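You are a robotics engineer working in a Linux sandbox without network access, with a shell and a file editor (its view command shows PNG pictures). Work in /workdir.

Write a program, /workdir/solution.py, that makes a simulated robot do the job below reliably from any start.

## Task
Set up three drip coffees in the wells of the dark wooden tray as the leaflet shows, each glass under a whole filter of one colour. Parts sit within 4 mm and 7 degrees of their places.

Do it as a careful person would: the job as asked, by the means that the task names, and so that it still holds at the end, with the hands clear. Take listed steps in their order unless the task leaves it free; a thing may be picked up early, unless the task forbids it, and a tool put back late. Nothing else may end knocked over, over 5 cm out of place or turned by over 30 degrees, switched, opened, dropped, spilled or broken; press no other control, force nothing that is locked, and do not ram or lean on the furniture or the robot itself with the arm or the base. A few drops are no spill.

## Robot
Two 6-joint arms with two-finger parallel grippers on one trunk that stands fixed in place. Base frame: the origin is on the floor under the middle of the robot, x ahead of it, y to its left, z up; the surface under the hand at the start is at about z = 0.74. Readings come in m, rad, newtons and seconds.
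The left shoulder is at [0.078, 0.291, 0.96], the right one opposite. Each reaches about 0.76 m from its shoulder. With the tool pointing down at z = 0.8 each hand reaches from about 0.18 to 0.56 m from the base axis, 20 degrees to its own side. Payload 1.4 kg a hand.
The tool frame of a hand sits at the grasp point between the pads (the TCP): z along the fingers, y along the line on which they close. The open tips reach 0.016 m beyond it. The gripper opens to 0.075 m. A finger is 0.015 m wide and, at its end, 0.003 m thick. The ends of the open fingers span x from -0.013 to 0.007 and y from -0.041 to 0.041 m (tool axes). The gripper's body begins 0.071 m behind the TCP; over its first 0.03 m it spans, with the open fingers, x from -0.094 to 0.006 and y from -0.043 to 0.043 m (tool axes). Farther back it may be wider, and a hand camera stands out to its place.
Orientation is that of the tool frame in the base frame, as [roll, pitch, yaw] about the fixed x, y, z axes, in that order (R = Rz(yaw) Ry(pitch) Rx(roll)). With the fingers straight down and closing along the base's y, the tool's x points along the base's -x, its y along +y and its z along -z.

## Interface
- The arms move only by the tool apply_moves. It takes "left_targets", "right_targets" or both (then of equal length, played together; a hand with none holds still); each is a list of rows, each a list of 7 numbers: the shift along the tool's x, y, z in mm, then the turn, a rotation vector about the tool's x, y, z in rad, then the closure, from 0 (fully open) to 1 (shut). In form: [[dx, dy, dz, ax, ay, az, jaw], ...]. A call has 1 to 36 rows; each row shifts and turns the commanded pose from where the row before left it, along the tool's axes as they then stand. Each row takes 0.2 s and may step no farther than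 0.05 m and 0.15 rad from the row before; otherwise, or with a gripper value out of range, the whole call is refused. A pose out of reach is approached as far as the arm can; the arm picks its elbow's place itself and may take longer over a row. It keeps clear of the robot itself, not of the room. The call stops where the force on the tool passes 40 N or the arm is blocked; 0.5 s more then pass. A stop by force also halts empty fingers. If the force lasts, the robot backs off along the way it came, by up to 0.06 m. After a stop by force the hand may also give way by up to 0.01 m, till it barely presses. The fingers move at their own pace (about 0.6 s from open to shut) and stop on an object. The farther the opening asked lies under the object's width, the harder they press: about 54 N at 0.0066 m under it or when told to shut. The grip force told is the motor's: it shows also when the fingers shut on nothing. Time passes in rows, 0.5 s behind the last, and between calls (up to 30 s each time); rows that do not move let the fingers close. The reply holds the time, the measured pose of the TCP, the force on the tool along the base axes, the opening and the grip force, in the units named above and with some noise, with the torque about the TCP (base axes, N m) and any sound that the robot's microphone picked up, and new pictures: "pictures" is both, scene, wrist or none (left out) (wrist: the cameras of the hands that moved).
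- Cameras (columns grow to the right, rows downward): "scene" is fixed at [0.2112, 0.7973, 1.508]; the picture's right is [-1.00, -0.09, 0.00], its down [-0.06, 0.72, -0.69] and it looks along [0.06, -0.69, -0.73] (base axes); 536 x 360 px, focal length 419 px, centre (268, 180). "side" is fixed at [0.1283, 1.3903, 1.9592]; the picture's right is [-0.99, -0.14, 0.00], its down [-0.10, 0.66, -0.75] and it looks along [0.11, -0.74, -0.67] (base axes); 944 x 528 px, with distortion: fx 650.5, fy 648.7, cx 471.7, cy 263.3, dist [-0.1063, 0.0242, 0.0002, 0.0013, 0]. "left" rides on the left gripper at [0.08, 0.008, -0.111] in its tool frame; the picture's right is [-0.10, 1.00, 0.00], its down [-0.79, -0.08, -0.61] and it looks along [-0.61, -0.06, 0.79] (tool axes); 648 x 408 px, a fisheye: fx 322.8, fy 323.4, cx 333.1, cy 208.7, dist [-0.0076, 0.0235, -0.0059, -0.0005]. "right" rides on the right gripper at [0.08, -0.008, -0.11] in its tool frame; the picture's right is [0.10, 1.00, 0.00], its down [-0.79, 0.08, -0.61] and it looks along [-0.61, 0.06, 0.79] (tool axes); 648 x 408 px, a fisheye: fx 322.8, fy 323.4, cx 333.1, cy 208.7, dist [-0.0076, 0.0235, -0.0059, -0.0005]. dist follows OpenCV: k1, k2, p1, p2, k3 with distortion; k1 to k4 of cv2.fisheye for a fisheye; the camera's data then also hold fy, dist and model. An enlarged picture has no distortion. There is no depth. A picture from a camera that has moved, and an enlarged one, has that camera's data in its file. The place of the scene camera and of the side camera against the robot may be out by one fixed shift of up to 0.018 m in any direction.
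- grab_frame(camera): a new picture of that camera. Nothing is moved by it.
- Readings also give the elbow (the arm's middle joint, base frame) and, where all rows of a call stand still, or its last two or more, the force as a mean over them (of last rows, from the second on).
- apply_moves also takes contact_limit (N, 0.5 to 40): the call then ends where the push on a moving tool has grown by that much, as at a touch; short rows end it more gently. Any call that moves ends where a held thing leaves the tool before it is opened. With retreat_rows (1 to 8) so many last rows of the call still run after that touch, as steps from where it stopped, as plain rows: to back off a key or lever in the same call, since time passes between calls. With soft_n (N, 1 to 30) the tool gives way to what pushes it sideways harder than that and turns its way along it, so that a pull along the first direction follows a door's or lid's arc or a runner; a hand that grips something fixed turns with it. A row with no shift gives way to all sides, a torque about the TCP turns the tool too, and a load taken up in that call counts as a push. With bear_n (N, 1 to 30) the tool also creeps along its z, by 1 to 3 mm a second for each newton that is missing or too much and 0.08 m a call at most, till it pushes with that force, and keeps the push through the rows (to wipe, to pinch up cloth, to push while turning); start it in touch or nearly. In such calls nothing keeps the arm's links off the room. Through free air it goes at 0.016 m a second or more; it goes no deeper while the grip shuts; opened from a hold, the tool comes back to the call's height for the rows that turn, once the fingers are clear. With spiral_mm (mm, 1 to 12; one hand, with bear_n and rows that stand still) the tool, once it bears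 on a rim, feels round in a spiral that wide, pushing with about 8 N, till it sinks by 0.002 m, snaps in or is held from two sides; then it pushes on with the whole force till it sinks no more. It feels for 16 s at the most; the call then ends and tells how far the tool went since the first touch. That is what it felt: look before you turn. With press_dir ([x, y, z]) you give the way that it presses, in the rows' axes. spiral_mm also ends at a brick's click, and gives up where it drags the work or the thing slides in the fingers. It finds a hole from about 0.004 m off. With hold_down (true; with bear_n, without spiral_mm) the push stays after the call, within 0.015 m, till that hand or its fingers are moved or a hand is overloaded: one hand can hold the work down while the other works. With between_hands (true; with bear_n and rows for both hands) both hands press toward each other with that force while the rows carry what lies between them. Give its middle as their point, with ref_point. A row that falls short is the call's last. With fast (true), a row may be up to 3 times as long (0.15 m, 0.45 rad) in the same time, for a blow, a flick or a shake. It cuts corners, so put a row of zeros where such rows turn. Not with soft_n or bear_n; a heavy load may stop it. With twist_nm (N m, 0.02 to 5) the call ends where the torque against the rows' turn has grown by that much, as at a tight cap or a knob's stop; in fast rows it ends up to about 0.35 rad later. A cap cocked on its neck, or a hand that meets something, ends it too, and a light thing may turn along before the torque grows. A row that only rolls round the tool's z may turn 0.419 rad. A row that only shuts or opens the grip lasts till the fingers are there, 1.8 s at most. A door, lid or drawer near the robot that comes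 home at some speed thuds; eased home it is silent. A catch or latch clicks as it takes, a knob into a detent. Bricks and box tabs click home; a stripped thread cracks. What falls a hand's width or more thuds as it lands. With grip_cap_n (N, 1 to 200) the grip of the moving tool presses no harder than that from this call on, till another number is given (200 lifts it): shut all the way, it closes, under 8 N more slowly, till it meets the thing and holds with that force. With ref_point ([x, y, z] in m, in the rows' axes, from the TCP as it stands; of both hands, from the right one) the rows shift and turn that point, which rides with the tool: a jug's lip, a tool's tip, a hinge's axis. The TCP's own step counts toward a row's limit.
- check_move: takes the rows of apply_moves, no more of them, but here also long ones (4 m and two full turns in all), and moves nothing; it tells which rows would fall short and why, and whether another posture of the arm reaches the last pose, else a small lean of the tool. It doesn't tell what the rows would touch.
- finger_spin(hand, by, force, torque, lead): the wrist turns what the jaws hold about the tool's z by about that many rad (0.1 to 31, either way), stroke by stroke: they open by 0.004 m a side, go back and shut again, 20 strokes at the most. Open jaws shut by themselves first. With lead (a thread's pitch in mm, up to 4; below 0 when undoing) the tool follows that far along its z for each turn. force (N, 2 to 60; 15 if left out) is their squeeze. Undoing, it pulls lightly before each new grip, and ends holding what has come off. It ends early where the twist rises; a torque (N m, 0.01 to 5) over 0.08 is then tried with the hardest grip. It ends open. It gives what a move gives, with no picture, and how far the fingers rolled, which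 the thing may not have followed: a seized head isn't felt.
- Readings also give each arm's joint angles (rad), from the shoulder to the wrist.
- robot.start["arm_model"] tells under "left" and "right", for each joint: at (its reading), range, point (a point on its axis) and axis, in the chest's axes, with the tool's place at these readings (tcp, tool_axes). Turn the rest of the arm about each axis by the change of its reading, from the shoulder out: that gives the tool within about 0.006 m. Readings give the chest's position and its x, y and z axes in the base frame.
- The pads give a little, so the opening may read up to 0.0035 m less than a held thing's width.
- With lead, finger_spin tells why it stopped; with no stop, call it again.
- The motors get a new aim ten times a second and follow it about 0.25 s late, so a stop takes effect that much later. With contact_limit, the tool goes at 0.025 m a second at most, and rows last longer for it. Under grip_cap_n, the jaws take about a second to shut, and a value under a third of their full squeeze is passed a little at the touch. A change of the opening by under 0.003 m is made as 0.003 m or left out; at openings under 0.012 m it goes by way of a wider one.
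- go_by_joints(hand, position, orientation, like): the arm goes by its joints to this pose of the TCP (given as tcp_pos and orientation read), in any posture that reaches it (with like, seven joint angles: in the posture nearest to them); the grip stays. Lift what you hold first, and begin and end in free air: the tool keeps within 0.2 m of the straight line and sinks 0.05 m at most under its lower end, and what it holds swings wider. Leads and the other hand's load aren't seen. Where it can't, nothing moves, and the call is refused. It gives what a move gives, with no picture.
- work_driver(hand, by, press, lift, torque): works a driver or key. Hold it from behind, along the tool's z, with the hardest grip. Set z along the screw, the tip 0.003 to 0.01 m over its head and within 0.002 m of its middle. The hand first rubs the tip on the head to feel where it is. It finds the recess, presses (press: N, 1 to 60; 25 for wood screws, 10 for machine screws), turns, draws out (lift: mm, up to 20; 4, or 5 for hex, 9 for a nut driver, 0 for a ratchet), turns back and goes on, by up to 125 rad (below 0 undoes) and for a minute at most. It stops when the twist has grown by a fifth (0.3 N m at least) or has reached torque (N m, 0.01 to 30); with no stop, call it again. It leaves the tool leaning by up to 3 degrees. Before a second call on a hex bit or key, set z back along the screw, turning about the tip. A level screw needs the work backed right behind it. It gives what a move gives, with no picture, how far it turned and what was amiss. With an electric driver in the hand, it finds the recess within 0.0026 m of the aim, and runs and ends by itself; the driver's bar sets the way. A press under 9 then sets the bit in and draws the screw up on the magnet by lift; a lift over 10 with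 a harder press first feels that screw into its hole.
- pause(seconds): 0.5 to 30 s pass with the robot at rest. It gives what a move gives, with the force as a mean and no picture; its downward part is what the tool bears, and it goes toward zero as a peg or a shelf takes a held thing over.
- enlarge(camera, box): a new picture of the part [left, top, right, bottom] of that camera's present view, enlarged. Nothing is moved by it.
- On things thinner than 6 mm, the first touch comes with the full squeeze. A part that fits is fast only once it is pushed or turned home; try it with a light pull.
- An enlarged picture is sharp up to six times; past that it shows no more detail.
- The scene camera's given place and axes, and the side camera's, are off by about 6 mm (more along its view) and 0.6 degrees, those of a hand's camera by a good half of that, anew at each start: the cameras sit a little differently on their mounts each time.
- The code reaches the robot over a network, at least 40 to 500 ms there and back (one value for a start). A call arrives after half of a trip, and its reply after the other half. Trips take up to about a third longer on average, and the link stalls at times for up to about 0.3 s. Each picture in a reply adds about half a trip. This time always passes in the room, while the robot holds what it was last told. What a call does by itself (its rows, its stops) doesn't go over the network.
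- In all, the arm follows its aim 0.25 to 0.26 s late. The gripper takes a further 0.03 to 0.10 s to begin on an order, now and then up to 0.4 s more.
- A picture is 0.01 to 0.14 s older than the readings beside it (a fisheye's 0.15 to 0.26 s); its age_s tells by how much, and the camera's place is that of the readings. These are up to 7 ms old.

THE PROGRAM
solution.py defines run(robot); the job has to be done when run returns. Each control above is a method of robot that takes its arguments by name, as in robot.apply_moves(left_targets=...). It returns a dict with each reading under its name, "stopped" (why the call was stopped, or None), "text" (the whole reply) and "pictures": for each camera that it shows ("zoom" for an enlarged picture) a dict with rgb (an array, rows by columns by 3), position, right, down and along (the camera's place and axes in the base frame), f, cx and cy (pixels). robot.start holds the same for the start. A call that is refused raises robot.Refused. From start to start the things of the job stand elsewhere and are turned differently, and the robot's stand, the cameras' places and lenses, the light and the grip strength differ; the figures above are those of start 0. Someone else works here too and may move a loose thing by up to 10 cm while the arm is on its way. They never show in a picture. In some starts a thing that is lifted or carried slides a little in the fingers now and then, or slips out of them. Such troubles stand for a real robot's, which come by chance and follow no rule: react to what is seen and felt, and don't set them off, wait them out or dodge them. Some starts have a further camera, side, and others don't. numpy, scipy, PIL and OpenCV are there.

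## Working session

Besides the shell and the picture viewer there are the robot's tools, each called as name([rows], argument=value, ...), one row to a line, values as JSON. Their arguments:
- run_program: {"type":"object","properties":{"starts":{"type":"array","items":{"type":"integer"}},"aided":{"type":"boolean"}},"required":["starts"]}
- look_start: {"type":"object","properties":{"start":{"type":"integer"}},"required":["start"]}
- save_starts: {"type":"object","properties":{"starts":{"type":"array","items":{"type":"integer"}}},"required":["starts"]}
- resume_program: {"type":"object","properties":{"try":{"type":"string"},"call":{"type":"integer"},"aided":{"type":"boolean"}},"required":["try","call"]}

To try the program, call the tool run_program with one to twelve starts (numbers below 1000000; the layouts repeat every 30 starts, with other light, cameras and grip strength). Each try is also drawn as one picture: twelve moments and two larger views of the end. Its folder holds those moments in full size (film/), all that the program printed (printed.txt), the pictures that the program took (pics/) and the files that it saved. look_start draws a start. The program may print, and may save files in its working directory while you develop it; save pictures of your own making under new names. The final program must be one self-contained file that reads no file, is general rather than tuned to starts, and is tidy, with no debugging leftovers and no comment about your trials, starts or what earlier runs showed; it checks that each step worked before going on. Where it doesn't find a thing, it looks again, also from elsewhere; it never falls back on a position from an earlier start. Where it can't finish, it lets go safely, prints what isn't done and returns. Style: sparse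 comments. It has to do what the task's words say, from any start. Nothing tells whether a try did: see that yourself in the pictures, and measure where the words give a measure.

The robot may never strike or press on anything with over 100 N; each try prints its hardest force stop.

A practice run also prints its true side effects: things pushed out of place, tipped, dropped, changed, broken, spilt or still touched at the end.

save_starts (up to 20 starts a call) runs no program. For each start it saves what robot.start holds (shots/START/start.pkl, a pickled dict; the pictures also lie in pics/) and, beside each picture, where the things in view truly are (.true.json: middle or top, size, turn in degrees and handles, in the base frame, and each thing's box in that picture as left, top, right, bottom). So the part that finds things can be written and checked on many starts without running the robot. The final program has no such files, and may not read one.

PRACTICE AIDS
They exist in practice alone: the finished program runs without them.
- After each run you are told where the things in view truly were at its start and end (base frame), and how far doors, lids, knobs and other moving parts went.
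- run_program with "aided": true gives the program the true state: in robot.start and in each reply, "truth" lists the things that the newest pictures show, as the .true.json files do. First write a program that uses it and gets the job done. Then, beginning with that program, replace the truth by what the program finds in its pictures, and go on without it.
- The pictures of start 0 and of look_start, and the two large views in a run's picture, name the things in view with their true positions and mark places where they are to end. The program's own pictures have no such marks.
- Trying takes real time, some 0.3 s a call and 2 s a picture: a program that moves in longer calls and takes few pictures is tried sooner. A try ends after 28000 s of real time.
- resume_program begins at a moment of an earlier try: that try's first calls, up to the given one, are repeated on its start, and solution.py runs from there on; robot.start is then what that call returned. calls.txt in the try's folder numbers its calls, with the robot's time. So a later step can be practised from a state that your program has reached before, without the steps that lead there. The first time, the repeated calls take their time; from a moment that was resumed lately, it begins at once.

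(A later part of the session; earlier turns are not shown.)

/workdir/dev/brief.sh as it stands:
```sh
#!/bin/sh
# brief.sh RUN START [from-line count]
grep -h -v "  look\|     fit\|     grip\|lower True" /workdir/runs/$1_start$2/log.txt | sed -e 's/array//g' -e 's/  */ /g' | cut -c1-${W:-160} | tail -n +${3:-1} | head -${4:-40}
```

```bash
cd /workdir; W=190 sh dev/brief.sh 059 1322 1 90
```

```text
 7 12 calibrate left True [ 82.9 8.2 -111.6]
 31 47 calibrate right True [ 80.8 -8.8 -113.9]
 51 73 left dq [-0.8 0.0 0.7 -0.4 3.5 2.4] tool [-1.3 1.8 -4.2] [-0.0 -0.4 0.4] base [ 3.1 -7.2 -0.3]
 51 73 right dq [ 0.1 0.3 -0.5 -2.9 1.0 4.9] tool [-0.8 0.9 -3.3] [-0.2 -0.4 1.1] base [-9.7 -7.6 -2.2]
 51 73 unsure
 51 73 PICK clear glass left tilt 0.3 cost 0.0 slot 0 spot False 
 72 134 picked True open 61.2
 72 134 DROP clear glass [0.3 0.2 0.7] -1.9 -1.0
 77 150 PRINT Trouble: dropped on purpose
 77 150 RECOVER
 81 155 HUNT clear glass
 84 161 TOPPLED? clear glass [348.6 187.7 764.8] az -105 lean 86 merit 0.64 true (([345.0, 187.0]), 86)
 90 176 hunted 9 ('clear glass', np.True_, ([358.4, 225.1, 763.5]))
 90 176 PICK clear glass left tilt 0.4 cost 0.1 slot 0 spot False 
 113 208 picked True open 61.0
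 113 208 DROP clear glass [0.3 0.3 0.7] 1.3 -1.1
 118 224 PRINT Trouble: dropped on purpose
 118 224 RECOVER
 122 230 HUNT clear glass
 125 235 TOPPLED? clear glass [324.8 334.3 768.8] az 73 lean 87 merit 0.63 true (([323.0, 332.0]), 87)
 131 250 hunted 9 ('clear glass', np.True_, ([313.0, 296.7, 766.7]))
 131 250 PICK clear glass left tilt 0.4 cost 0.2 slot 0 spot False 
 152 280 picked True open 61.2
 152 280 DROP clear glass [0.5 0.2 0.7] -1.7 -1.0
 157 297 PRINT Trouble: dropped on purpose
 157 297 RECOVER
 161 302 HUNT clear glass
 164 308 TOPPLED? clear glass [459.0 213.8 769.2] az -99 lean 87 merit 0.56 true (([457.0, 213.0]), 86)
 170 324 hunted 9 ('clear glass', np.True_, ([467.9, 252.1, 763.7]))
 170 324 PICK clear glass right tilt -0.5 cost 4.8 slot None spot [ 510.0 -385.0 740.0] 
 200 375 picked True open 59.5
 223 412 placed clear glass truth (([ 502.0, -387.0, 741.0]), 0) 
 223 412 PICK clear glass right tilt 0.3 cost 0.0 slot 1 spot False 
 244 441 picked True open 61.0
 271 473 placed clear glass truth (([429.0, -50.0, 751.0]), 0) 
 271 473 PICK clear glass left tilt 0.9 cost 3.3 slot None spot [345.0 185.0 740.0] 
 297 521 picked True open 60.5
 317 547 placed clear glass truth (([342.0, 184.0, 740.0]), 1) 
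 317 547 PICK clear glass left tilt 0.3 cost 0.1 slot 0 spot False 
 337 571 picked True open 61.0
 368 605 placed clear glass truth (([430.0, 64.0, 751.0]), 0) 
 368 605 PICK clear glass left tilt 1.5 cost 3.4 slot None spot [306.1 260.0 767.0] LAY
 394 663 picked True open 58.0
 429 703 SHORT left hand out of reach, approached as far as the arm can: row 1 (row 1: the arm would meet the robot's body; short by 0.004 m and 0.017 rad)
 429 703 PRINT Trouble: the left arm stopped: it cannot go there
 429 703 RECOVER
 432 707 SHORT left hand out of reach, approached as far as the arm can: row 1 (row 1: the arm would meet the robot's body; short by 0.016 m and 0.07 rad)
 432 707 PRINT Trouble: the left arm stopped: it cannot go there
 432 707 RECOVER
 494 774 STOPPED stopped in row 2 (left hand): the force on the tool passed its limit at 43 N (the readings are from after the stop); the commanded pose is now the measured one
 494 774 PRINT Trouble: the left arm stopped: stopped in row 2 (left hand): the force on the tool passed its limit at 43 N (the readings are from after the stop); the commanded pose is now t
 494 774 RECOVER
 508 790 STOPPED stopped in row 1 (left hand): the force on the tool passed its limit at 46 N (the readings are from after the stop); the commanded pose is now the measured one
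 508 790 PRINT Trouble: the left arm stopped: stopped in row 1 (left hand): the force on the tool passed its limit at 46 N (the readings are from after the stop); the commanded pose is now t
 508 790 RECOVER
 529 814 placed clear glass truth (([485.0, 273.0, 735.0]), 73) 
 537 839 PICK clear glass left tilt 1.5 cost 4.0 slot None spot [332.5 332.5 767.0] LAY
 545 870 picked False open 73.7
 545 870 HUNT clear glass
 548 875 TOPPLED? clear glass [506.6 272.4 761.1] az -7 lean 85 merit 0.50 true (([499.0, 270.0]), 86)
 554 889 hunted 9 ('clear glass', np.True_, ([463.9, 277.1, 764.8]))
 554 889 PICK clear glass left tilt 1.7 cost 3.1 slot None spot [306.1 215.0 767.0] LAY
 562 921 picked False open 73.7
 562 921 HUNT clear glass
 565 925 TOPPLED? clear glass [507.5 272.3 759.5] az -7 lean 85 merit 0.48 true (([499.0, 270.0]), 86)
 571 940 hunted 9 ('clear glass', np.True_, ([465.2, 276.7, 763.3]))
 571 940 PICK clear glass left tilt 1.7 cost 4.6 slot None spot [306.1 215.0 767.0] LAY
 579 971 picked False open 73.7
 579 971 HUNT clear glass
 582 975 TOPPLED? clear glass [506.5 272.2 761.1] az -7 lean 86 merit 0.48 true (([499.0, 270.0]), 86)
 588 989 hunted 9 ('clear glass', np.True_, ([465.4, 276.6, 763.1]))
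 588 989 PICK clear glass left tilt 1.7 cost 6.1 slot None spot [306.1 215.0 767.0] LAY
 596 1021 picked False open 73.7
 596 1021 HUNT clear glass
 599 1025 TOPPLED? clear glass [506.5 272.2 761.4] az -7 lean 86 merit 0.47 true (([499.0, 270.0]), 86)
 605 1039 hunted 9 ('clear glass', np.True_, ([466.3, 276.9, 761.7]))
 605 1039 PICK clear glass left tilt 1.7 cost 7.7 slot None spot [306.1 215.0 767.0] LAY
 613 1071 picked False open 73.7
 613 1071 HUNT clear glass
 616 1075 TOPPLED? clear glass [506.4 272.2 761.5] az -7 lean 86 merit 0.48 true (([499.0, 270.0]), 86)
 622 1090 hunted 9 ('clear glass', np.True_, ([465.6, 276.8, 763.3]))
 622 1090 PICK clear glass left tilt 1.7 cost 9.1 slot None spot [306.1 215.0 767.0] LAY
 630 1121 picked False open 73.7
 630 1121 HUNT clear glass
 633 1125 TOPPLED? clear glass [507.1 272.2 760.9] az -7 lean 86 merit 0.47 true (([499.0, 270.0]), 86)
 639 1140 hunted 9 ('clear glass', np.True_, ([466.6, 277.1, 761.4]))
 639 1140 PICK clear glass left tilt 1.9 cost 10.7 slot None spot [306.1 215.0 767.0] LAY
 662 1186 picked True open 56.5
 666 1194 SHORT left hand out of reach, approached as far as the arm can: row 4 (row 4: the arm would meet the robot's body; short by 0.009 m and 0.035 rad)
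 666 1194 PRINT Trouble: the left arm stopped: it cannot go there
```

```bash
cd /workdir; cat src/a_head.py src/d_arm.py src/f_plan.py
```

```text
"""Sets up three drip coffees: glasses into the tray's wells, then plates, chambers, presses and lids."""
from contextlib import suppress
from dataclasses import dataclass, field, replace
from functools import cached_property
from itertools import islice, permutations

import cv2
import numpy as np
from scipy.linalg import block_diag
from scipy.ndimage import maximum_filter
from scipy.spatial import ConvexHull
from scipy.spatial.transform import Rotation

MM = 0.001
UP = np.array([0.0, 0.0, 1.0])
TABLE = 0.74
KINDS = ("glass", "plate", "chamber", "press", "lid")
COLOURS = ("red", "gold", "blue")  # as in the leaflet, from the robot's left to its right


def unit(v):
    v = np.asarray(v, float)
    return v / np.maximum(np.linalg.norm(v, axis=-1, keepdims=True), 1e-12)


def rot(v):
    return Rotation.from_rotvec(v).as_matrix()


def rotvec(R):
    return Rotation.from_matrix(R).as_rotvec()


def spread(*sigmas):
    return np.diag(np.square(np.hstack(sigmas)))


def spread_about(pivot, shift, turn):
    """The spread of a pose that shifts, and turns about a point so far from its origin."""
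    lever = np.eye(6)
    lever[:3, 3:] = np.cross(np.eye(3), pivot)
    return lever @ spread(shift * np.ones(3), turn * np.ones(3)) @ lever.T


def flat(v):
    return np.linalg.norm(np.asarray(v)[..., :2], axis=-1)


def outside(*beyond):
    """The distance from a body, given how far a point lies beyond each of its faces."""
    return np.linalg.norm(np.maximum(beyond, 0), axis=0) + np.minimum(np.max(beyond, axis=0), 0)


def lean(axis):
    return np.arctan2(flat(axis), axis[2])


def levelled(axis):
    """The least turn that stands this axis upright."""
    return rot(unit(np.cross(axis, UP)) * lean(axis))


def azimuth(v):
    return np.arctan2(v[..., 1], v[..., 0])


def tool_rot(heading, tilt):
    """Fingers down and leaning toward the heading; they close along a level line."""
    c, s, ct, st = np.broadcast_arrays(np.cos(heading), np.sin(heading), np.cos(tilt), np.sin(tilt))
    rows = [[-ct * c, -s, st * c], [-ct * s, c, st * s], [-st, 0 * s, -ct]]
    return np.stack([np.stack(row, -1) for row in rows], -2)


@dataclass
class Pose:
    p: np.ndarray
    R: np.ndarray

    def __matmul__(self, other):
        return Pose(self.p + self.R @ other.p, self.R @ other.R)

    def __sub__(self, other):
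        return np.r_[self.p - other.p, rotvec(self.R @ other.R.T)]

    def inv(self):
        return Pose(-self.R.T @ self.p, self.R.T)

    def moved(self, step):
        return Pose(self.p + step[:3], rot(step[3:]) @ self.R)

    def raised(self, height):
        return Pose(self.p + UP * height, self.R)

    def out(self, points):
        return self.p + points @ self.R.T

    def into(self, points):
        return (points - self.p) @ self.R


def upright(p, yaw=0.0):
    return Pose(np.array(p, float), rot(UP * yaw))


# ---------------------------------------------------------------- arms

class Belief:
    """One Kalman state for the errors of both arms and the places of all things."""

    def __init__(self):
        self.x, self.P = np.zeros(0), np.zeros((0, 0))

    def add(self, sigmas):
        index = len(self.x) + np.arange(len(sigmas))
        self.x, self.P = np.r_[self.x, np.zeros(len(sigmas))], block_diag(self.P, spread(sigmas))
        return index

    def forget(self, index, mean, sigmas, keep=0.0):
        self.x[index] = keep * self.x[index] + (1 - keep) * np.asarray(mean)
        self.P[index] *= keep
        self.P[:, index] *= keep
        self.P[index, index] += (1 - keep ** 2) * np.square(sigmas)

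    def slope(self, function, index, x):
        value, H = function(x), np.zeros((6, len(x)))
        for i in index:
            H[:, i] = (function(x + 1e-6 * (np.arange(len(x)) == i)) - value) / 1e-6
        return value, H

    def update(self, misfit, index, weights, noise, limit=np.inf):
        """Drives weights @ misfit(x) toward zero, unless that is too unlikely."""
        x = self.x
        for _ in range(2):
            value, H = self.slope(misfit, index, x)
            value, H = weights @ (value + H @ (self.x - x)), weights @ H
            S = H @ self.P @ H.T + noise
            gain = np.linalg.solve(S, H @ self.P).T
            x = self.x - gain @ value
        if value @ np.linalg.solve(S, value) > limit:
            return False
        P = self.P - gain @ S @ gain.T
        self.x, self.P = x, (P + P.T) / 2
        return True


class Chain:
    """An arm as six angles: swing, shoulder, elbow, wrist pitch, wrist yaw and roll."""

    def __init__(self, model, chest):
        points, axes = np.array(model["point"]) + chest, unit(model["axis"])
        tool = Pose(np.array(model["tcp"]) + chest, np.array(model["tool_axes"]).T)
        self.base = np.r_[points[0, :2], points[1, 2]]
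        plane = np.array([np.cross(axes[1], UP), UP])
        wrist = points[6] + axes[6] * ((points[5] - points[6]) @ axes[6])
        self.offset = plane[0] @ (points[1] - self.base)
        self.links = np.linalg.norm(np.diff([points[1], points[3], points[4], wrist], axis=0) @ plane.T, axis=1)
        self.wrist = tool.into(wrist)
        sign = np.sign([axes[0, 2], 1, 1, 1, axes[5] @ np.cross(tool.R[:, 2], axes[1]), axes[6] @ tool.R[:, 2]])
        room = (np.array(model["range"]) - np.array(model["at"])[:, None])[[0, 1, 3, 4, 5, 6]]
        self.low, self.high = np.sort(self.angles(tool)[:, None] + room * sign[:, None]).T

    def solve(self, p, R):
        """The angles for many poses at once, and the reach left over."""
        w = p + R @ self.wrist - self.base
        swing = np.arctan2(w[..., 1], w[..., 0])
        out = np.stack([np.cos(swing), np.sin(swing), 0 * swing], -1)
        across, y, z = np.cross(UP, out), R[..., 1], R[..., 2]
        pitch = np.arctan2((z * out).sum(-1), z[..., 2]) % (2 * np.pi)
        yaw = np.arcsin(np.clip((z * across).sum(-1), -1, 1))
        side = unit(np.cross(across, z))
        roll = np.arctan2(-(y * side).sum(-1), (y * np.cross(z, side)).sum(-1))
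        a, b, c = self.links
        r, h = (w * out).sum(-1) - self.offset - c * np.sin(pitch), w[..., 2] - c * np.cos(pitch)
        elbow = np.arccos(np.clip((r * r + h * h - a * a - b * b) / (2 * a * b), -1, 1))
        shoulder = np.arctan2(r, h) - np.arctan2(b * np.sin(elbow), a + b * np.cos(elbow))
        return np.stack([swing, shoulder, elbow, pitch - shoulder - elbow, yaw, roll], -1), a + b - np.hypot(r, h)

    def angles(self, pose):
        return self.solve(pose.p, pose.R)[0]

    def pose(self, angles):
        swing, pitch, links = angles[..., :1], np.cumsum(angles[..., 1:4], -1), self.links[:, None]
        out = np.concatenate([np.cos(swing), np.sin(swing), 0 * swing], -1)
        wrist = self.base + out * (self.offset + np.sin(pitch) @ links) + UP * (np.cos(pitch) @ links)
        R = Rotation.from_euler("ZYX", np.concatenate([swing, pitch[..., 2:], -angles[..., 4:5]], -1)).as_matrix()
        R = R @ rot(angles[..., 5:] * UP)
        return Pose(wrist - R @ self.wrist, R)

    def swing(self, p):
        return azimuth(p - self.base)

    def outward(self, p):
        return unit((p - self.base) * [1, 1, 0])


class Trouble(Exception):
    pass


@dataclass
class Shot:
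    arm: object
    picture: dict
    angles: np.ndarray
    opening: float


class Arm:
    """Moves in true poses: the belief holds how far the joints, the tool and the base are from their readings."""
    STEADY = np.repeat([0.04, 0.003, 0.02, 0.004], [6, 3, 3, 3])
    PASSING = np.repeat([0.0012, 0.005], 3)
    FRICTION = np.radians([0.3, 0.8, 0.5, 0.55, 0.55, 0.45])
    PLAY = np.radians([0.3, 1.1, 0.3, 0.5, 0.5, 0.5])  # what a joint needs extra to turn back
    WIDEST = 0.075

    def __init__(self, robot, name, belief):
        self.robot, self.name, self.belief = robot, name, belief
        self.side = 1 if name == "left" else -1
        self.chain = Chain(robot.start["arm_model"][name], np.array(robot.start["chest position"]))
        self.index = belief.add(np.r_[self.STEADY, self.PASSING])
        self.jaw, self.load, self.grip = 0.0, None, None
        self.way, self.adrift, self.parked = np.ones(6), True, False
        self.take(robot.start)
        self.aim, self.seen_at = self.chain.pose(self.angles), self.angles
        self.lens = robot.start["pictures"][name]
        self.mount = self.aim.inv() @ camera_of(self.lens)
        # taken together, the errors leave the fingertips within millimetres of their reading
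        middle = np.array([0.42, 0.1 * self.side, 0.82])
        read = Pose(middle, tool_rot(self.chain.swing(middle), 0.3))
        belief.update(lambda x: self.tool_at(self.chain.angles(read), x) - read, self.index[:15], np.eye(3, 6),
                      spread([0.003] * 3))

    def take(self, reply):
        R = Rotation.from_euler("xyz", reply[self.name + "_orientation"]).as_matrix()
        self.angles = self.chain.angles(Pose(np.array(reply[self.name + "_tcp_pos"]), R))
        self.opening, self.joints = reply[self.name + "_opening"], list(reply[self.name + "_joint angles"])
        self.short = f"{self.name} hand out of reach" in reply.get("text", "")
        self.adrift |= self.short

    def call(self, control, **arguments):
        try:
            return getattr(self.robot, control)(**arguments)
        except self.robot.Refused as refusal:
            raise Trouble(f"{control} was refused: {refusal}") from refusal

    def tool_at(self, angles, x):
        e = x[self.index]
        tool = self.chain.pose(angles + e[:6]) @ Pose(e[6:9], rot(e[9:12]))
        return tool.moved(e[15:] + np.r_[e[12:15], 0, 0, 0])

    def solve(self, p, R):
        e = self.belief.x[self.index]
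        R = rot(-e[18:]) @ R @ rot(-e[9:12])
        angles, spare = self.chain.solve(p - e[12:15] - e[15:18] - R @ e[6:9], R)
        return angles - e[:6], spare

    def angles_for(self, tool):
        return self.solve(tool.p, tool.R)[0]

    @property
    def tool(self):
        return self.tool_at(self.angles, self.belief.x)

    @property
    def empty(self):
        return self.opening < 0.4 * HANDLING[self.load.kind].width

    def arrive(self, angles):
        keep = np.exp(-0.01 - np.linalg.norm(angles - self.seen_at))
        self.belief.forget(self.index[15:], 0, self.PASSING, keep)
        self.seen_at = angles

    def send(self, aims, step):
        """Runs through these commanded angles; tells why the arm stopped early, if it did."""
        rows, aim = [], self.aim
        low, high = self.chain.low + 0.01, self.chain.high - 0.01
        for goal in (self.chain.pose(np.clip(angles, low, high)) for angles in aims):
            change = goal - aim
            count = int(max(np.linalg.norm(change[:3]) / step, np.linalg.norm(change[3:]) / 0.13)) + 1
            for left in range(count, 0, -1):
                shift, turn = (goal - aim).reshape(2, 3) @ aim.R / left
                shift, turn = np.round(shift / MM, 1), np.round(turn, 3)  # as finely as the robot takes them
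                aim = aim @ Pose(shift * MM, rot(turn))
                rows.append(([*map(float, np.r_[shift, turn]), self.jaw], aim))
        for first in range(0, len(rows), 36):
            targets, reached = zip(*rows[first:first + 36])
            reply = self.call("apply_moves", **{self.name + "_targets": list(targets)})
            self.take(reply)
            self.aim, self.parked = reached[-1], False
            measured = self.chain.pose(self.angles)
            astray = np.linalg.norm((self.aim - measured) * np.repeat([1, 0.1], 3)) > 0.025
            if reply["stopped"] or self.short and astray:
                self.aim, self.adrift = measured, True
                raise Trouble(f"the {self.name} arm stopped: {reply['stopped'] or 'it cannot go there'}")

    def follow(self, tools, step=0.03):
        """Passes through these poses, each joint led by its friction."""
        path = np.array([self.angles] + [self.angles_for(tool) for tool in tools])
        turns = np.diff(path, axis=0)
        for turn in turns:
            self.way = np.where(np.abs(turn) > 0.0015, np.sign(turn), self.way)
        self.send(path[1:] + 0.6 * self.FRICTION * np.clip(turns / 0.004, -1, 1), step)

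    def straight(self, tool, step=0.015):
        start = self.tool
        change = tool - start
        count = int(max(np.linalg.norm(change[:3]) / (0.8 * step), np.linalg.norm(change[3:]) / 0.1)) + 1
        self.follow([start.moved(change * (k + 1) / count) for k in range(count)], step)

    def nudge(self, point, goal):
        """One step of feedback that brings a point of the tool, with the tool's axes, to a pose close by."""
        def at(angles):
            return self.tool_at(angles, self.belief.x) @ upright(point)

        now, weights = at(self.angles), 1 / np.array([0.0005, 0.0005, 0.001, 0.003, 0.003, 0.003])
        slope = np.array([(at(self.angles + step) - now) * weights for step in 1e-5 * np.eye(6)]) / 1e-5
        turn = np.linalg.solve(slope @ slope.T + np.eye(6) / 0.03 ** 2, slope @ (weights * (goal - now)))
        back = turn * self.way < -0.0015
        self.way = np.where(back, -self.way, self.way)
        lag = self.chain.angles(self.aim) - self.angles + back * self.way * self.PLAY
        self.send([self.angles + np.clip(lag, -0.06, 0.06) + 0.85 * turn], 0.005)

    def anchor(self):
        """Makes the commanded pose known again, in free air."""
        aim = self.chain.pose(self.angles)
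        with suppress(Trouble):
            self.take(self.call("go_by_joints", hand=self.name, position=aim.p.tolist(), like=self.joints,
                                orientation=Rotation.from_matrix(aim.R).as_euler("xyz").tolist()))
            self.aim, self.adrift = aim, False

    def open_to(self, width, **options):
        self.jaw = float(np.clip(1 - width / self.WIDEST, 0, 1))
        self.take(self.call("apply_moves", **{self.name + "_targets": [[0] * 6 + [self.jaw]] * 3}, **options))

    def shoot(self, around=None):
        """An undistorted picture of these points of the tool frame, or a wide one."""
        box = np.array([-210, -200, 210, 40])
        if around is not None:
            q = self.mount.into(around)
            uv = self.lens["f"] * unit(q[:, :2]) * np.arctan2(flat(q), q[:, 2])[:, None]
            box = np.clip(np.r_[uv.min(0), uv.max(0)], [-220, -200, -160, -160], [160, 60, 220, 110])
        box = np.maximum(box + [self.lens["cx"], self.lens["cy"]] * 2, 0)
        self.take(self.call("pause", seconds=0.5))
        reply = self.call("enlarge", camera=self.name, box=[int(edge) for edge in box])
        return Shot(self, reply["pictures"]["zoom"], self.angles, self.opening)

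    def calibrate(self):
        """Finds where the camera truly sits from the outline of the fingers."""
        shot = self.shoot(np.array([[7, -55, -10], [7, 55, -10], [7, 0, -50], [20, 0, 30]]) * MM)
        prior = spread_about(self.mount.p, 0.004, 0.005)
        fit = View(shot.picture, self.mount).fit(Fingers(shot.opening), upright([0, 0, 0]), prior)
< truncated lines 352-398 >
...- lowest) - np.cross(R[..., 1], UP) * middle
    tcp = np.where(np.abs(tilt)[..., None] < 1.25, tcp, SHAPES[kind].middle - 0.008 * R[..., 2])
    tcp, R = pose.out(tcp), pose.R @ R
    return tcp + UP * np.maximum(TABLE + min(handling.tips, 0.022) - tip_height(tcp, R), 0)[..., None], R


def hand_points(opening):
    """Points on the fingers, and on the rest of the hand, in the tool frame."""
    gap = opening / 2 / MM
    fingers = [(x, side * y, z) for z, thick in ((16, 3), (2, 5.5), (-12, 8), (-30, 16)) for side in (1, -1)
               for x in (7, 0.45 * z - 6, 0.9 * z - 19) for y in (gap, gap + thick)]
    rest = [(x, side * y, -52) for x in (7, -25, -60, -94) for y in (gap, gap + 24) for side in (1, -1)]
    rest += [(x, y, z) for x in (7, -44, -94) for y in (-45, 0, 45) for z in (-71, -101)]
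    rest += [(x, y, z) for x, z in ((40, -125), (72, -125), (86, -142), (102, -129), (89, -111)) for y in (-20, 0, 20)]
    rest += [(x, y, z) for x in (-9, -130) for y in (-32, 0, 32) for z in (-136, -170, -205, -240)]
    return np.array(fingers) * MM, np.array(rest) * MM


def clearance(points, posts):
    """The least distance of each set of points from the posts (x, y, radius, top) and the robot's stand."""
    aside = np.hypot(points[..., :1] - posts[:, 0], points[..., 1:2] - posts[:, 1]) - posts[:, 2]
    nearest = outside(aside, points[..., 2:] - posts[:, 3]).min(-1, initial=1.0)
    return np.minimum(nearest, Stand.distance(points)).min(-1)


def berth(arm, angles):
    """How far the hand is, at each set of angles, from where the robot halts it to spare its own body."""
    tool = arm.chain.pose(angles)
    points = tool.p[:, None] + np.vstack(hand_points(Arm.WIDEST)) @ tool.R.transpose(0, 2, 1)
    shoulder = flat(points - arm.chain.base) - np.interp(points[..., 2], [0.98, 1.02], [0.066, 0.056])
    return np.minimum(Stand.distance(points), shoulder).min(1) - 0.002


def veiled(arm, kind, pose, tcp, R):
    """What share of a part the beam hides from the hand's camera at these tool poses."""
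    rim = pose.out(ring(*np.array(MARKS[kind][0]) * MM, 12)[0])
    return Stand.hides(rim, (tcp + R @ arm.mount.p)[..., None, :]).mean(-1)


def hand_costs(arm, tcp, R, opening, posts, beside, rise, ease, wall):
    """How awkward these tool poses are for reach and room; the fingers only mind the posts `beside`."""
    cost = 0 * tcp[..., 0]
    for z, least, weight in ((rise, 0.0, 0.5), (0.0, SPARE, 2.0)):
        angles, spare = arm.solve(tcp + UP * z, R)
        free = (angles > arm.chain.low + 0.06).all(-1) & (angles < arm.chain.high - 0.06).all(-1)
        cost += np.where(free & (spare > least), weight * np.maximum(1 - spare / ease, 0) ** 2, np.inf)
    ok = np.isfinite(cost)
    if not ok.any():
        return cost
    fingers, rest = (tcp[ok][:, None] + points @ R[ok].transpose(0, 2, 1) for points in hand_points(opening))
    room = np.min([clearance(fingers, beside), clearance(rest, posts), rest[..., 2].min(-1) - TABLE,
                   (wall + 0.25 * (rest[..., 2] - TABLE) - rest[..., 0]).min(-1), berth(arm, angles[ok])], axis=0)
    cost[ok] += np.where(room > 0.003, 4 * np.maximum(1 - room / 0.022, 0) ** 2, np.inf)
    return cost


@dataclass
class Move:
    cost: float
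    part: Part = None
    arm: Arm = None
    tilt: float = 0.0
    pick: float = 0.0  # headings
    place: float = 0.0
    slot: int = None  # the coffee that it goes to, or else
    spot: np.ndarray = None  # a place on the table, and its slant there
    slant: np.ndarray = field(default_factory=lambda: np.eye(3))
    reach: Pose = None  # for a part that is only dragged nearer: the tool's axes, and its place from the part


class Planner:
    FAIR = 4.0

    def __init__(self, world, arms):
        self.world, self.arms = world, arms
        self.stacks = [[], [], []]
        self.tried = []  # (arm, place, heading): a second try had better come from another side
        self.shunned = []  # spots of the table where a part would not go down
        footprints = [part.pose.out(ring(0.012, 0, 8)[0]) for part in world.standing()]
        self.ground = ConvexHull(np.vstack(footprints)[:, :2]).equations
        plates = np.array([part.pose.p for part in world.standing() if part.pose.p[2] > TABLE + RAIL - 0.002])
        along = unit(plates[plates[:, 0].argmax()] - plates[plates[:, 0].argmin()]) if len(plates) else None
        self.rail = [[*(p + along * step)[:2], 0.024, TABLE + RAIL]
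                     for p in plates for step in np.linspace(-0.06, 0.06, 5)]

    def bearer(self, slot, kind):
        """What this part of a coffee rests on, once that is in place."""
        below = [self.world.tray] + self.stacks[slot]
        level = KINDS.index(kind) - (kind == "lid")
        return below[level] if level < len(below) else None

    def seat(self, slot, kind):
        """Where the foot of this part of a coffee belongs: on its bearer, and drawn toward the well's axis."""
        well = self.world.tray.pose.out(np.array([(1 - slot) * Tray.pitch, 0, 0]))
        bearer = self.bearer(slot, kind)
        if bearer is self.world.tray:
            base = well
        else:
            base = bearer.pose.p if bearer else self.seat(slot, KINDS[KINDS.index(kind) - 1 - (kind == "lid")])
        return base + np.r_[np.clip(0.5 * (well - base)[:2], -0.0007, 0.0007), HANDLING[kind].seat]

    def posts(self, *without, built=0, loose=True):
        """All that stands about; `built` adds so many layers of the coffees ahead of time."""
        tray = self.world.tray.pose
        posts = [[*tray.out(np.array([x, y, 0]))[:2], 0.036, TABLE + Tray.height]
                 for x in np.linspace(-0.155, 0.155, 7) for y in (-0.028, 0.028)] + self.rail
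        posts += [post(kind, upright(self.seat(slot, kind))) for slot in range(3) for kind in KINDS[:built]]
        posts += [post(part.kind, part.pose) for part in self.world.parts if part.standing and part not in without
                  and (part.slot is not None or loose and KINDS.index(part.kind) >= built - 1)]
        return np.array(posts)

    def wall(self, x, radius, bottom):
        """How far out the hand may go at table height: the leaflet may rise just behind a far part."""
        return x + radius + 0.025 if x > self.world.tray.pose.p[0] + 0.08 and bottom < TABLE + 0.01 else 1.0

    def costs(self, arm, kind, pose, posts, picking):
        """For each tilt, the least cost of holding a part at this pose, and the heading that has it."""
        handling, p, axis = HANDLING[kind], pose.p, pose.R[:, 2]
        x, _, radius, _ = post(kind, pose)
        swing, bottom = arm.chain.swing(p), p[2] - SHAPES[kind].radius * flat(axis)
        fine = not picking and bottom > TABLE + 0.005
        headings = swing + TURNS if lean(axis) < 0.2 else azimuth(axis) + np.linspace(0, 2 * np.pi, 36, endpoint=False)
        tcp, R = grasp_at(kind, pose, headings[None], TILTS[:, None])
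        turn = azimuth(np.cross(R[..., 1], UP) @ rot(UP * swing))
        cost = np.where(np.abs(R[..., 2, 1]) < 0.21, 0.4 * turn ** 2 + 20 * R[..., 2, 1] ** 2, np.inf)
        cost += 1.5 * picking * veiled(arm, kind, pose, tcp + UP * 0.025, R)
        cost += hand_costs(arm, tcp, R, handling.opening if picking else min(handling.width + 0.013, Arm.WIDEST),
                           posts, posts[(flat(posts - np.r_[p, 0]) > 0.015) & (posts[:, 3] > bottom + 0.006)],
                           HOVER + handling.depth * (p[2] > TABLE + 0.05), 0.065 if fine else 0.035,
                           self.wall(x, radius, bottom))
        for other, place, heading in self.tried:
            if other is arm and flat(place - p) < 0.015 and abs(place[2] - p[2]) < 0.005:
                cost += 1.5 * (np.cos(headings - heading) > 0.9)
        bias = (TILTS - 0.3) ** 2 * (10 if fine else 3 * axis[2])
        return cost.min(1) + np.where(fine & (np.abs(TILTS - 0.4) > 0.35), np.inf, bias), headings[cost.argmin(1)]

    def between(self, part, start, end, posts, **goal):
        best = Move(np.inf)
        for arm in self.arms:
            if max(flat(start.p - arm.chain.base), flat(end.p - arm.chain.base)) < 0.76:
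                pick, picks = self.costs(arm, part.kind, start, posts, True)
                place, places = self.costs(arm, part.kind, end, posts, False)
                k = np.argmin(pick + place)
                if pick[k] + place[k] < best.cost:
                    best = Move(pick[k] + place[k], part, arm, TILTS[k], picks[k], places[k], **goal)
        return best

    def direct(self, part, slot):
        return self.between(part, part.pose, upright(self.seat(slot, part.kind)), self.posts(part), slot=slot)

    def spots(self, radius, posts, near, count):
        """Free spots of the table, close to these points and apart from each other; and how cramped they are."""
        spots = np.mgrid[0.24:self.world.tray.pose.p[0] + 0.08:0.015, -0.55:0.55:0.015, TABLE:1].reshape(3, -1).T
        inland = -(spots[:, :2] @ self.ground[:, :2].T + self.ground[:, 2]).max(1)
        room = clearance(spots[:, None] - UP, posts) - radius
        cramped = 4 * np.maximum(1 - room / 0.04, 0) ** 2
        cramped += 1.5 * np.maximum(1 - inland / 0.08, 0) ** 2  # what slips near the edge may go over it
        free = np.all([inland > 0, room > 0.012] + [flat(spots - spot) > 0.08 for spot in self.shunned], axis=0)
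        order, chosen = np.argsort(cramped + sum(flat(spots - p) for p in near)), []
        for k in order[free[order]]:
            if len(chosen) < count and all(flat(spots[k] - other) > 0.035 for other, _ in chosen):
                chosen.append((spots[k], cramped[k]))
        return chosen

    def aside(self, part, slot):
        """A move to a free spot of the table from where the part can reach its coffee when its turn comes."""
        now, later = self.posts(part), self.posts(part, built=KINDS.index(part.kind) + 1)
        start, seat, best = part.pose, self.seat(slot, part.kind), Move(np.inf)
        for spot, cramped in self.spots(part.shape.radius, self.posts(), (start.p, seat, seat), 40):
            move = self.between(part, start, upright(spot), now, spot=spot)
            move.cost += cramped
            if move.cost < best.cost:
                move.cost += self.between(part, upright(spot), upright(seat), later).cost
                best = min(best, move, key=lambda move: move.cost)
        return best

    def turn_round(self, part):
        """A move that lays a fallen part down in such a way that a hand can stand it up."""
        posts, best = self.posts(part), Move(np.inf)
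        for spot, cramped in self.spots(0.04, posts, [part.pose.p], 10):
            for rest in (resting(part.kind, spot, slant) for slant in LYING[::6]):
                move = self.between(part, part.pose, rest, posts, spot=rest.p, slant=rest.R)
                move.cost += cramped
                if move.cost < best.cost:
                    move.cost += self.between(part, rest, upright(spot), posts).cost
                    best = min(best, move, key=lambda move: move.cost)
        return best

    def set_down(self, move):
        """A free spot of the table for a part that is already in the hand."""
        posts, k, options = self.posts(), np.argmin(np.abs(TILTS - move.tilt)), [move]
        for spot, cramped in self.spots(move.part.shape.radius, posts, [move.arm.tool.p], 60):
            rest = resting(move.part.kind, spot, move.slant)
            costs, headings = self.costs(move.arm, move.part.kind, rest, posts, False)
            options.append(replace(move, cost=costs[k] + cramped, place=headings[k], slot=None, spot=rest.p))
        return min(options[1:] or options, key=lambda move: move.cost)

    def slots_for(self, part):
        if part.kind != "glass":
            return [COLOURS.index(part.colour)]
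        return [slot for slot in range(3) if not self.stacks[slot]]

    def pick_cost(self, part, posts):
        return min(self.costs(arm, part.kind, part.pose, posts, True)[0].min() for arm in self.arms)

    def draw_in(self, part):
        """A move that hooks the shut fingers, laid on their side, over the knob of a part too far to be grasped."""
        arm = min(self.arms, key=lambda arm: flat(part.pose.p - arm.chain.base))
        if part.kind not in ("press", "lid") or flat(part.pose.p - arm.chain.base) < 0.66:
            return Move(np.inf)
        heading, out, posts = arm.chain.swing(part.pose.p), arm.chain.outward(part.pose.p), self.posts(part)
        R = np.vstack([tool_rot(heading, np.linspace(0.8, 1.3, 21)) @ rot(UP * roll) for roll in (-1.57, 1.57)])
        offset = out * 0.011 + UP * part.shape.height - R @ TIP
        cost = 4 * flat(R[..., 2]) + sum(hand_costs(arm, part.pose.p + offset - out * way, R, 0.0, posts, posts, HOVER,
                                                    0.02, 1.0) for way in (0.0, DRAG))
        k = cost.argmin()
        return Move(cost[k], part, arm, reach=Pose(offset[k], R[k]))

    def movable(self, but):
        return [part for part in self.world.parts
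                if part.standing and part.slot is None and part is not but and part.tries < 3]

    def make_room(self, part):
        """A move that takes away a neighbour which keeps the hands from a part."""
        for other in self.movable(part):
            if flat(other.pose.p - part.pose.p) < 0.2 and self.pick_cost(part, self.posts(part, other)) < np.inf:
                move = self.aside(other, self.slots_for(other)[0])
                if move.part:
                    return move
        return Move(np.inf)

    def remedy(self, part):
        """A move that helps with a part which no hand can take toward its coffee."""
        if self.pick_cost(part, self.posts(part)) < np.inf:
            return self.turn_round(part) if part.toppled else Move(np.inf)
        move = self.make_room(part)
        return move if move.part else self.draw_in(part)

    def choose(self, tasks):
        """The next move for these (part, slot) pairs; it first saves any part that would be walled in."""
        move = min((self.direct(*task) for task in tasks), key=lambda move: move.cost)
        if move.cost > self.FAIR:
            relay = min((self.aside(*task) for task in tasks), key=lambda move: move.cost)
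            if relay.cost + 1.5 < move.cost:
                return relay
        if move.part is None:
            remedies = (self.remedy(part) for part, _ in tasks)
            return next((move for move in remedies if move.cost < np.inf), move)
        fixed = self.posts(loose=False)
        after = np.vstack([fixed, post(move.part.kind, upright(self.seat(move.slot, move.part.kind)))])
        for part in self.movable(move.part):
            cost = self.pick_cost(part, after)
            if cost > self.FAIR and cost > self.pick_cost(part, fixed) + 1.5:
                rescue = self.aside(part, self.slots_for(part)[0])
                if rescue.cost < cost + 2:
                    return rescue
        return move
```

```bash
cd /workdir; cat src/g_job.py
```

```text
# ---------------------------------------------------------------- the job

SURVEY = [(0.9, 0.36, 0.1), (0.35, 0.26, -0.25), (0.0, 0.36, 0.1), (0.25, 0.45, 0.45), (-0.45, 0.45, 0.45),
          (-0.9, 0.37, 0.1), (-0.7, 0.27, -0.25)]  # outward swing, radius and tilt
GRIP_DOUBTS = [(0.0015, 0.03), (0.004, 0.12), (0.008, 0.3)]  # in place and turn


class Job:
    TRIES, PLACINGS = 10, 8

    def __init__(self, robot):
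        self.belief = Belief()
        self.arms = [Arm(robot, name, self.belief) for name in ("left", "right")]
        self.world, self.planner = World(self.belief), None
        self.move, self.placings = None, 0
        self.upset, self.unchecked, self.retried = False, [], False

    # -- getting about

    @staticmethod
    def perch(arm, swing, radius, tilt):
        heading = arm.side * swing
        return Pose(np.r_[arm.chain.base[:2] + radius * rot(UP * heading)[:2, 0], 1.0], tool_rot(heading, tilt))

    @staticmethod
    def within_reach(arm, tool):
        out = arm.chain.outward(tool.p)
        for _ in range(6):
            tool = Pose(tool.p - out * max(SPARE - arm.solve(tool.p, tool.R)[1], 0), tool.R)
        return tool

    @staticmethod
    def off_robot(arm, tool, points, most):
        """Shifts a pose away from the robot's own body, if need be, and by this much at most."""
        away = unit(arm.chain.outward(tool.p) + [1, 0, 0])
        shifts = np.outer(np.linspace(0, min(most, 0.16), 25), away)
        room = np.minimum(berth(arm, arm.solve(tool.p + shifts, tool.R)[0]) + 0.012,
                          Stand.distance(tool.out(points) + shifts[:, None]).min(1))
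        return Pose(tool.p + shifts[np.minimum(room, 0.028).argmax()], tool.R)

    def route(self, arm, start, goal, height):
        """Up, across at this height, and down."""
        turns = [rot(-UP * arm.chain.swing(end.p)) @ end.R for end in (start, goal)]
        turn = rotvec(turns[1] @ turns[0].T)
        path = [start.raised(z - start.p[2]) for z in np.arange(start.p[2] + 0.02, height, 0.02)]
        count = int(max(flat(goal.p - start.p) / 0.025, np.linalg.norm(turn) / 0.1)) + 1
        for share in np.linspace(0, 1, count + 1):
            p = np.r_[(start.p + share * (goal.p - start.p))[:2], height]
            path.append(Pose(p, rot(UP * arm.chain.swing(p)) @ rot(share * turn) @ turns[0]))
        path += [goal.raised(z - goal.p[2]) for z in np.arange(goal.p[2], height, 0.02)[::-1]]
        return [self.within_reach(arm, tool) for tool in path]

    def glide(self, arm, goal):
        """Goes to a pose in free air, no higher than it takes to clear all things."""
        start = arm.tool
        points = np.vstack(hand_points(arm.opening))
        if arm.load:
            points = np.vstack([points, arm.grip.out(arm.load.shape.cage())])
        posts = self.planner.posts() if self.planner else np.array([[0.4, 0, 1, TABLE + 0.15]])
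        lowest = max(start.p[2], goal.p[2])
        for height in lowest + np.arange(0, max(1.03 - lowest, 0.01), 0.015):
            path = self.route(arm, start, goal, height)
            leeway = np.array([min(np.linalg.norm(tool.p - end.p) for end in (start, goal)) for tool in path])
            path = [self.off_robot(arm, tool, points, 0.7 * most) for tool, most in zip(path, leeway)]
            room = clearance(np.array([tool.out(points) for tool in path]), posts)
            if (room > np.minimum(0.024, 0.5 * leeway - 0.01)).all():
                break
        arm.follow(path)
        if arm.adrift:
            arm.anchor()

    def park(self, arm):
        if not arm.parked:
            self.glide(arm, self.perch(arm, *SURVEY[0]))
            arm.parked = True

    def travel(self, arm, goal):
        self.park(self.arms[arm is self.arms[0]])
        self.glide(arm, goal)

    def rise(self, arm, height, step=0.015):
        arm.straight(self.within_reach(arm, arm.tool.raised(height)), step)

    def lower(self, arm, goal, point, height, leeway):
        """Brings a point of the tool frame to this height over its goal, sinking only while it is in line."""
        target, level, stuck = goal.out(point), None, 0
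        for _ in range(70):
            tool = arm.tool
            off = tool.out(point) - target
            left = off[2] - height
            in_line = flat(off) < leeway(off[2]) * (1 + 0.1 * stuck)
            if in_line and left < (0.0008 if stuck < 4 else 0.0025):
                return True
            stuck = stuck + 1 if level is not None and off[2] > level - 0.0005 else 0
            if stuck == 0:
                level = off[2]
            if stuck > 12:
                return False
            sink = min(left, 0.002 + 0.25 * left, 0.0045) if in_line or left < 0 else 0.0
            turn = rotvec(goal.R @ tool.R.T)
            R = rot(turn * np.clip(np.linalg.norm(turn) / 0.03, 0.3, 1)) @ tool.R
            arm.nudge(point, Pose(target + UP * (off[2] - sink), R))
        return False

    # -- finding things

    def look_from(self, arm, goal):
        """Takes the camera to this pose, or as near to it as the arm gets."""
        try:
            self.travel(arm, goal)
        except Trouble:
            arm.anchor()

    def survey(self):
        shots = []
        for arm in self.arms:
            self.park(arm)
        for arm in self.arms:
            calibrated = False
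            for stop in SURVEY:
                self.look_from(arm, self.perch(arm, *stop))
                calibrated = calibrated or arm.calibrate()
                shots.append(arm.shoot())
            if not calibrated:
                raise Trouble(f"the {arm.name} camera does not make out its fingers")
        self.world.take_stock(shots)
        self.hunt(self.world.unsure())
        if not self.world.tray.standing:
            raise Trouble("the tray is not to be found")
        self.planner = Planner(self.world, self.arms)

    def go_over(self, spot, turn=0.0, arm=None):
        """Takes an arm, or the handier one, to where its camera has a spot in plain view."""
        arm = arm or min(self.arms, key=lambda arm: flat(spot - arm.chain.base) + 0.05 * arm.parked)
        tilt = np.interp(flat(spot - arm.chain.base), [0.15, 0.4, 0.7], [-0.3, 0.1, 0.5])
        heading = arm.chain.swing(spot) + turn
        back = rot(UP * heading)[:, 0] * (0.02 + (1.04 - spot[2]) * tilt)
        goal = Pose(np.r_[(spot - back)[:2], 0.97], tool_rot(heading, tilt))
        self.look_from(arm, self.off_robot(arm, goal, np.zeros((1, 3)), 0.16))
        return arm

    def hunt(self, parts):
        """Looks for these things, first about where they were and then all over the table."""
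        spots = [part.pose.p if part.standing else part.last_seen for part in parts]
        spots = [np.r_[spot[:2], TABLE] for spot in spots if spot is not None]
        grid = [np.array([x, y, TABLE]) for y in np.linspace(0.5, -0.5, 5) for x in (0.27, 0.48, 0.68)]
        if spots:
            grid.sort(key=lambda p: flat(p - spots[0]))
        for spot, turn in [(spot, turn) for turn in (0.0, 0.7, -0.7) for spot in spots] + [(p, 0.0) for p in grid]:
            if all(part.sure for part in parts):
                return
            shot = self.go_over(spot, turn).shoot()
            view, _ = self.world.digest(shot, search=True)
            for part in parts:
                if part.kind in FALLEN and part.astray:
                    self.world.search_fallen(view, shot, part)
            for part, more in ((part, more) for part in parts for more in (-0.3, 0.4, 0.0)):
                if part.sighted and not part.sure:
                    self.world.digest(self.go_over(part.pose.p, turn + more).shoot(), search=True)
        for part in parts:
            part.standing = part.sighted

    def close_look(self, arm, part, pose, skip=None):
        """Takes in a near picture of what the hand holds and of a part's place."""
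        around = arm.tool.into(pose.out(part.shape.cage(0.018, 0.02)))
        shot = arm.shoot(np.vstack([around, arm.grip.out(part.shape.cage(0.008))]) if arm.load else around)
        if arm.load:
            self.check_grip(shot)
        return (shot, *self.world.digest(shot, skip=skip))

    def take_out(self, part):
        if part.slot is not None:
            self.planner.stacks[part.slot].remove(part)
        part.standing, part.slot, part.last_seen = False, None, part.pose.p

    def inspect(self, arm, part):
        """Looks whether the top part of a coffee sits in its place; if not, it no longer counts as set."""
        seat = self.planner.seat(part.slot, part.kind)
        for turn in (None, 0.5, -0.5):
            if arm is None or turn:
                arm = self.go_over(seat, turn or 0.0)
            shot, view, _ = self.close_look(arm, part, upright(seat), skip=part)
            fits = [self.world.track(view, shot, part, slack) for slack in ((0.0015, 0.03), (0.005, 0.15))]
            if not any(fits):
                continue
            fit = max(filter(None, fits), key=lambda fit: fit.quality + 0.04 * (fit is fits[0]))
            off, sight = fit.pose.p - seat, unit(seat - view.camera.p)
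            if lean(fit.pose.R[:, 2]) < 0.06 and np.linalg.norm(off - 0.6 * sight * (off @ sight)) < 0.0035:
                if part.kind != "press":
                    self.world.absorb(view, shot, part, fit)
                return True
            if turn and fit.quality > 0.5:
                self.take_out(part)
                part.lay(fit)
                return False
        self.take_out(part)
        return False

    # -- handling

    def check_grip(self, shot):
        """Measures how the part sits in the fingers."""
        arm = shot.arm
        if arm.empty:
            raise Trouble(f"the {arm.load} has left the fingers")
        view = View(shot.picture, None)
        self.world.aim_view(view, shot, arm.load, (arm.tool @ arm.grip).p)
        held, best = arm.tool @ arm.grip, None
        slid = [held.raised(-slide) for slide in (0.008, 0.016, -0.008)]
        swung = [arm.tool @ Pose(np.zeros(3), rot([0, turn, 0])) @ arm.grip
                 for turn in (-0.3, 0.3, -0.6, 0.6, -0.9, 0.9) if arm.load.toppled]
        guesses = [(held, doubt) for doubt in GRIP_DOUBTS] + [(pose, GRIP_DOUBTS[1]) for pose in slid + swung]
        for guess, doubt in guesses:
            if guess is not held and best and best.quality > 0.55:
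                break
            fit = view.fit(arm.load.shape, guess, spread_about(arm.tool.p - guess.p, *doubt))
            if fit and fit.share > 0.2 and fit.quality > (best.quality + 0.03 if best else 0.42):
                best = fit
        if best:
            arm.grip = arm.tool.inv() @ best.pose
        return best

    def pick(self, move):
        """Takes hold of the part, unless things are not where the plan has them."""
        arm, part, handling = move.arm, move.part, HANDLING[move.part.kind]

        def goal(height=0.0):
            tool = Pose(*grasp_at(part.kind, part.pose, move.pick, move.tilt))
            return self.within_reach(arm, tool.raised(height)) if height else tool

        top, above = post(part.kind, part.pose)[3] - tip_height(goal().p, goal().R), goal(0.025)
        blind = veiled(arm, part.kind, part.pose, above.p, above.R) > 0.3
        planned = {thing: thing.pose.p for thing in self.world.standing()}
        self.planner.tried.append((arm, part.pose.p, move.pick))
        arm.open_to(handling.opening)
        if blind:
            self.go_over(part.pose.p, arm=arm)
        else:
            self.travel(arm, goal(top + HOVER))
        part.loosen(0.002)
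        seen = self.world.digest(arm.shoot(), search=True)[1]
        if any(flat(thing.pose.p - p) > 0.012 for thing, p in planned.items()):
            return
        if blind:
            if part not in seen:
                self.take_out(part)
                return
            self.travel(arm, goal(top + HOVER))
        for height in (top + 0.015, top * 0.5 + 0.008):
            arm.straight(goal(height))
            part.loosen(0.001 * (not blind))
            if part not in self.close_look(arm, part, part.pose)[2] and not blind:
                self.take_out(part)
                self.rise(arm, top + HOVER - height)
                return
        if not self.lower(arm, goal(), np.zeros(3), 0.0, lambda height: 0.001 + 0.1 * max(height, 0)):
            raise Trouble(f"the fingers do not get down to the {part}")
        arm.open_to(0.0, grip_cap_n=35 if part.toppled else 20)
        self.take_out(part)
        if abs(arm.opening - handling.width) > 0.005:
            raise Trouble(f"the fingers have missed the {part}")
        arm.load, arm.grip = part, arm.tool.inv() @ part.pose
        arm.grip.p[1] -= arm.grip.out(UP * (handling.tips + handling.touch))[1]
        self.rise(arm, 0.02 + handling.depth * (part.pose.p[2] > TABLE + 0.05))
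        self.check_grip(arm.shoot(arm.grip.out(part.shape.cage(0.012))))

    def draw_in(self, move):
        arm, part = move.arm, move.part

        def goal():
            return Pose(part.pose.p + move.reach.p, move.reach.R)

        arm.open_to(0.0)
        self.travel(arm, goal().raised(HOVER))
        part.loosen(0.002)
        if part in self.world.digest(arm.shoot())[1]:
            arm.straight(goal().raised(0.015))
            if part in self.close_look(arm, part, part.pose)[2]:
                self.lower(arm, goal(), TIP, 0.002, lambda height: 0.002 + 0.1 * max(height, 0))
                back, pressed = -arm.chain.outward(part.pose.p), goal().raised(-0.009)
                arm.follow([Pose(pressed.p + back * way, pressed.R) for way in np.arange(0, DRAG, 0.004)], 0.005)
            self.rise(arm, 0.04)
            arm.anchor()
        part.put(arm.tool.out(TIP) * [1, 1, 0] + UP * TABLE, 0.02)
        self.take_out(part)

    def place(self, move):
        """Sets the held part into its coffee or onto the table; it keeps hold of one that does not go in."""
        arm, part, handling = move.arm, move.part, HANDLING[move.part.kind]
        bearer = None if move.slot is None else self.planner.bearer(move.slot, part.kind)
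        depth = handling.depth if bearer else 0.0

        def seat():
            return self.planner.seat(move.slot, part.kind) if bearer else move.spot

        def goal():
            R = tool_rot(move.place, move.tilt)
            R = move.slant @ levelled(R @ arm.grip.R[:, 2]) @ R
            return Pose(seat() - R @ arm.grip.p - handling.ahead * rot(UP * move.place)[:, 0], R)

        def look():
            return self.close_look(arm, part, Pose(seat(), move.slant))[2]

        def leeway(height):
            """Tight at the bearer's rim; below it the joints steer best if they keep on sinking."""
            if not bearer:
                return 0.003
            if height < depth - 0.002:
                return np.interp(height, [0.001, 0.004], [0.0015, 0.003])
            return 0.001 + 0.15 * max(height - depth - 0.002, 0)

        self.planner.tried.append((arm, seat(), move.place))
        self.travel(arm, goal().raised(depth + HOVER))
        if bearer:
            bearer.loosen(0.001)
        seen = look()
        arm.straight(self.within_reach(arm, goal().raised(depth + 0.018)))
        seen += look()
        if bearer and bearer not in seen:
            before = seat()
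            if bearer not in self.world.digest(arm.shoot(), search=True)[1] or flat(seat() - before) > 0.008:
                raise Trouble(f"the {bearer} is not seen where it was")
        self.lower(arm, goal(), arm.grip.p, depth + 0.006, leeway)
        look()
        self.lower(arm, goal(), arm.grip.p, 0.0, leeway)
        if bearer:
            self.world.jostle(self.planner.stacks[move.slot][1:3], 0.001)  # plate and chamber slide easily
        look()
        held = arm.tool @ arm.grip
        off = held.p - seat()
        down = off[2] < 0.003 and flat(off) < 0.0035 and lean(held.R[:, 2]) < 0.07 if bearer else off[2] < 0.008
        if not down and self.placings < self.PLACINGS:
            if not bearer:
                self.planner.shunned.append(move.spot)
            self.rise(arm, max(depth + 0.02 - off[2], 0.01), 0.008)
            return
        arm.open_to(handling.width + 0.013)
        arm.load = None
        part.put(seat(), 0.002)
        part.slant = move.slant
        if bearer:
            part.slot = move.slot
            self.planner.stacks[move.slot].append(part)
        self.rise(arm, part.shape.height - handling.tips + 0.025, 0.008)
        if bearer:
            self.inspect(arm, part)

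    def recover(self):
        """Gets the hands clear after trouble, and has the coffees looked over."""
        self.upset, self.unchecked = False, [0, 1, 2]
        for arm in self.arms:
            if arm.load:
                arm.open_to(0.0)
                if arm.empty:
                    arm.load.last_seen, arm.load = arm.tool.p, None
            if not arm.parked:
                if not arm.load:
                    arm.open_to(max(arm.opening + 0.012, 0.036))
                with suppress(Trouble):
                    self.rise(arm, 0.035)
                arm.anchor()

    # -- the order of things

    def tasks(self):
        """The (part, slot) pairs of the lowest layer that is still to be done."""
        for level, kind in enumerate(KINDS):
            tasks = [(part, slot) for part in self.world.parts
                     if part.kind == kind and part.slot is None and part.tries < self.TRIES
                     for slot in self.planner.slots_for(part) if len(self.planner.stacks[slot]) == level]
            if tasks:
                return tasks
        return []

    def step(self):
        """Does the next thing that is due; False once there is none."""
        lost = [part for part in self.world.parts if not part.standing and part.tries < self.TRIES]
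        if self.upset:
            self.recover()
        elif self.move and self.move.arm.load:
            self.placings += 1
            hopeful = self.placings < (2 if self.move.slot is None else 4)
            self.place(self.move if hopeful else self.planner.set_down(self.move))
        elif self.unchecked:
            stack = self.planner.stacks[self.unchecked[-1]]
            if not stack or self.inspect(None, stack[-1]):
                self.unchecked.pop()
        elif lost:
            self.hunt(lost)
            for part in lost:
                part.tries += 0 if part.standing else 5
        elif self.tasks():
            tasks = self.tasks()
            self.move, self.placings = self.planner.choose(tasks), 0
            if self.move.part:
                self.move.part.tries += 1
                (self.draw_in if self.move.reach else self.pick)(self.move)
            else:
                self.move = None
                for part in {part for part, _ in tasks}:
                    part.tries += 4
                    if part.tries < self.TRIES:
                        self.take_out(part)
        elif self.move:
            self.move, self.unchecked = None, [0, 1, 2]
        elif not self.retried:
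            self.retried = True  # what is left may be easier now that the rest is out of the way
            for part in self.world.parts:
                part.tries = min(part.tries, self.TRIES // 2)
        else:
            return False
        return True

    def build(self):
        for _ in range(200):
            try:
                if not self.step():
                    return
            except Trouble as trouble:
                print("Trouble:", trouble)
                self.upset = True

    def finish(self):
        for arm in self.arms:
            with suppress(Trouble):
                if arm.load:
                    self.placings = self.PLACINGS
                    self.place(self.planner.set_down(self.move))
                self.park(arm)
        undone = [str(part) for part in self.world.parts if part.slot is None]
        print("Not in place: " + ", ".join(undone) if undone else "The three coffees are set up.")


def run(robot):
    job = Job(robot)
    try:
        job.survey()
        job.build()
    except Exception as error:  # whatever it is, the hands still have to be emptied and cleared
        print("Stopped:", error)
    job.finish()
```

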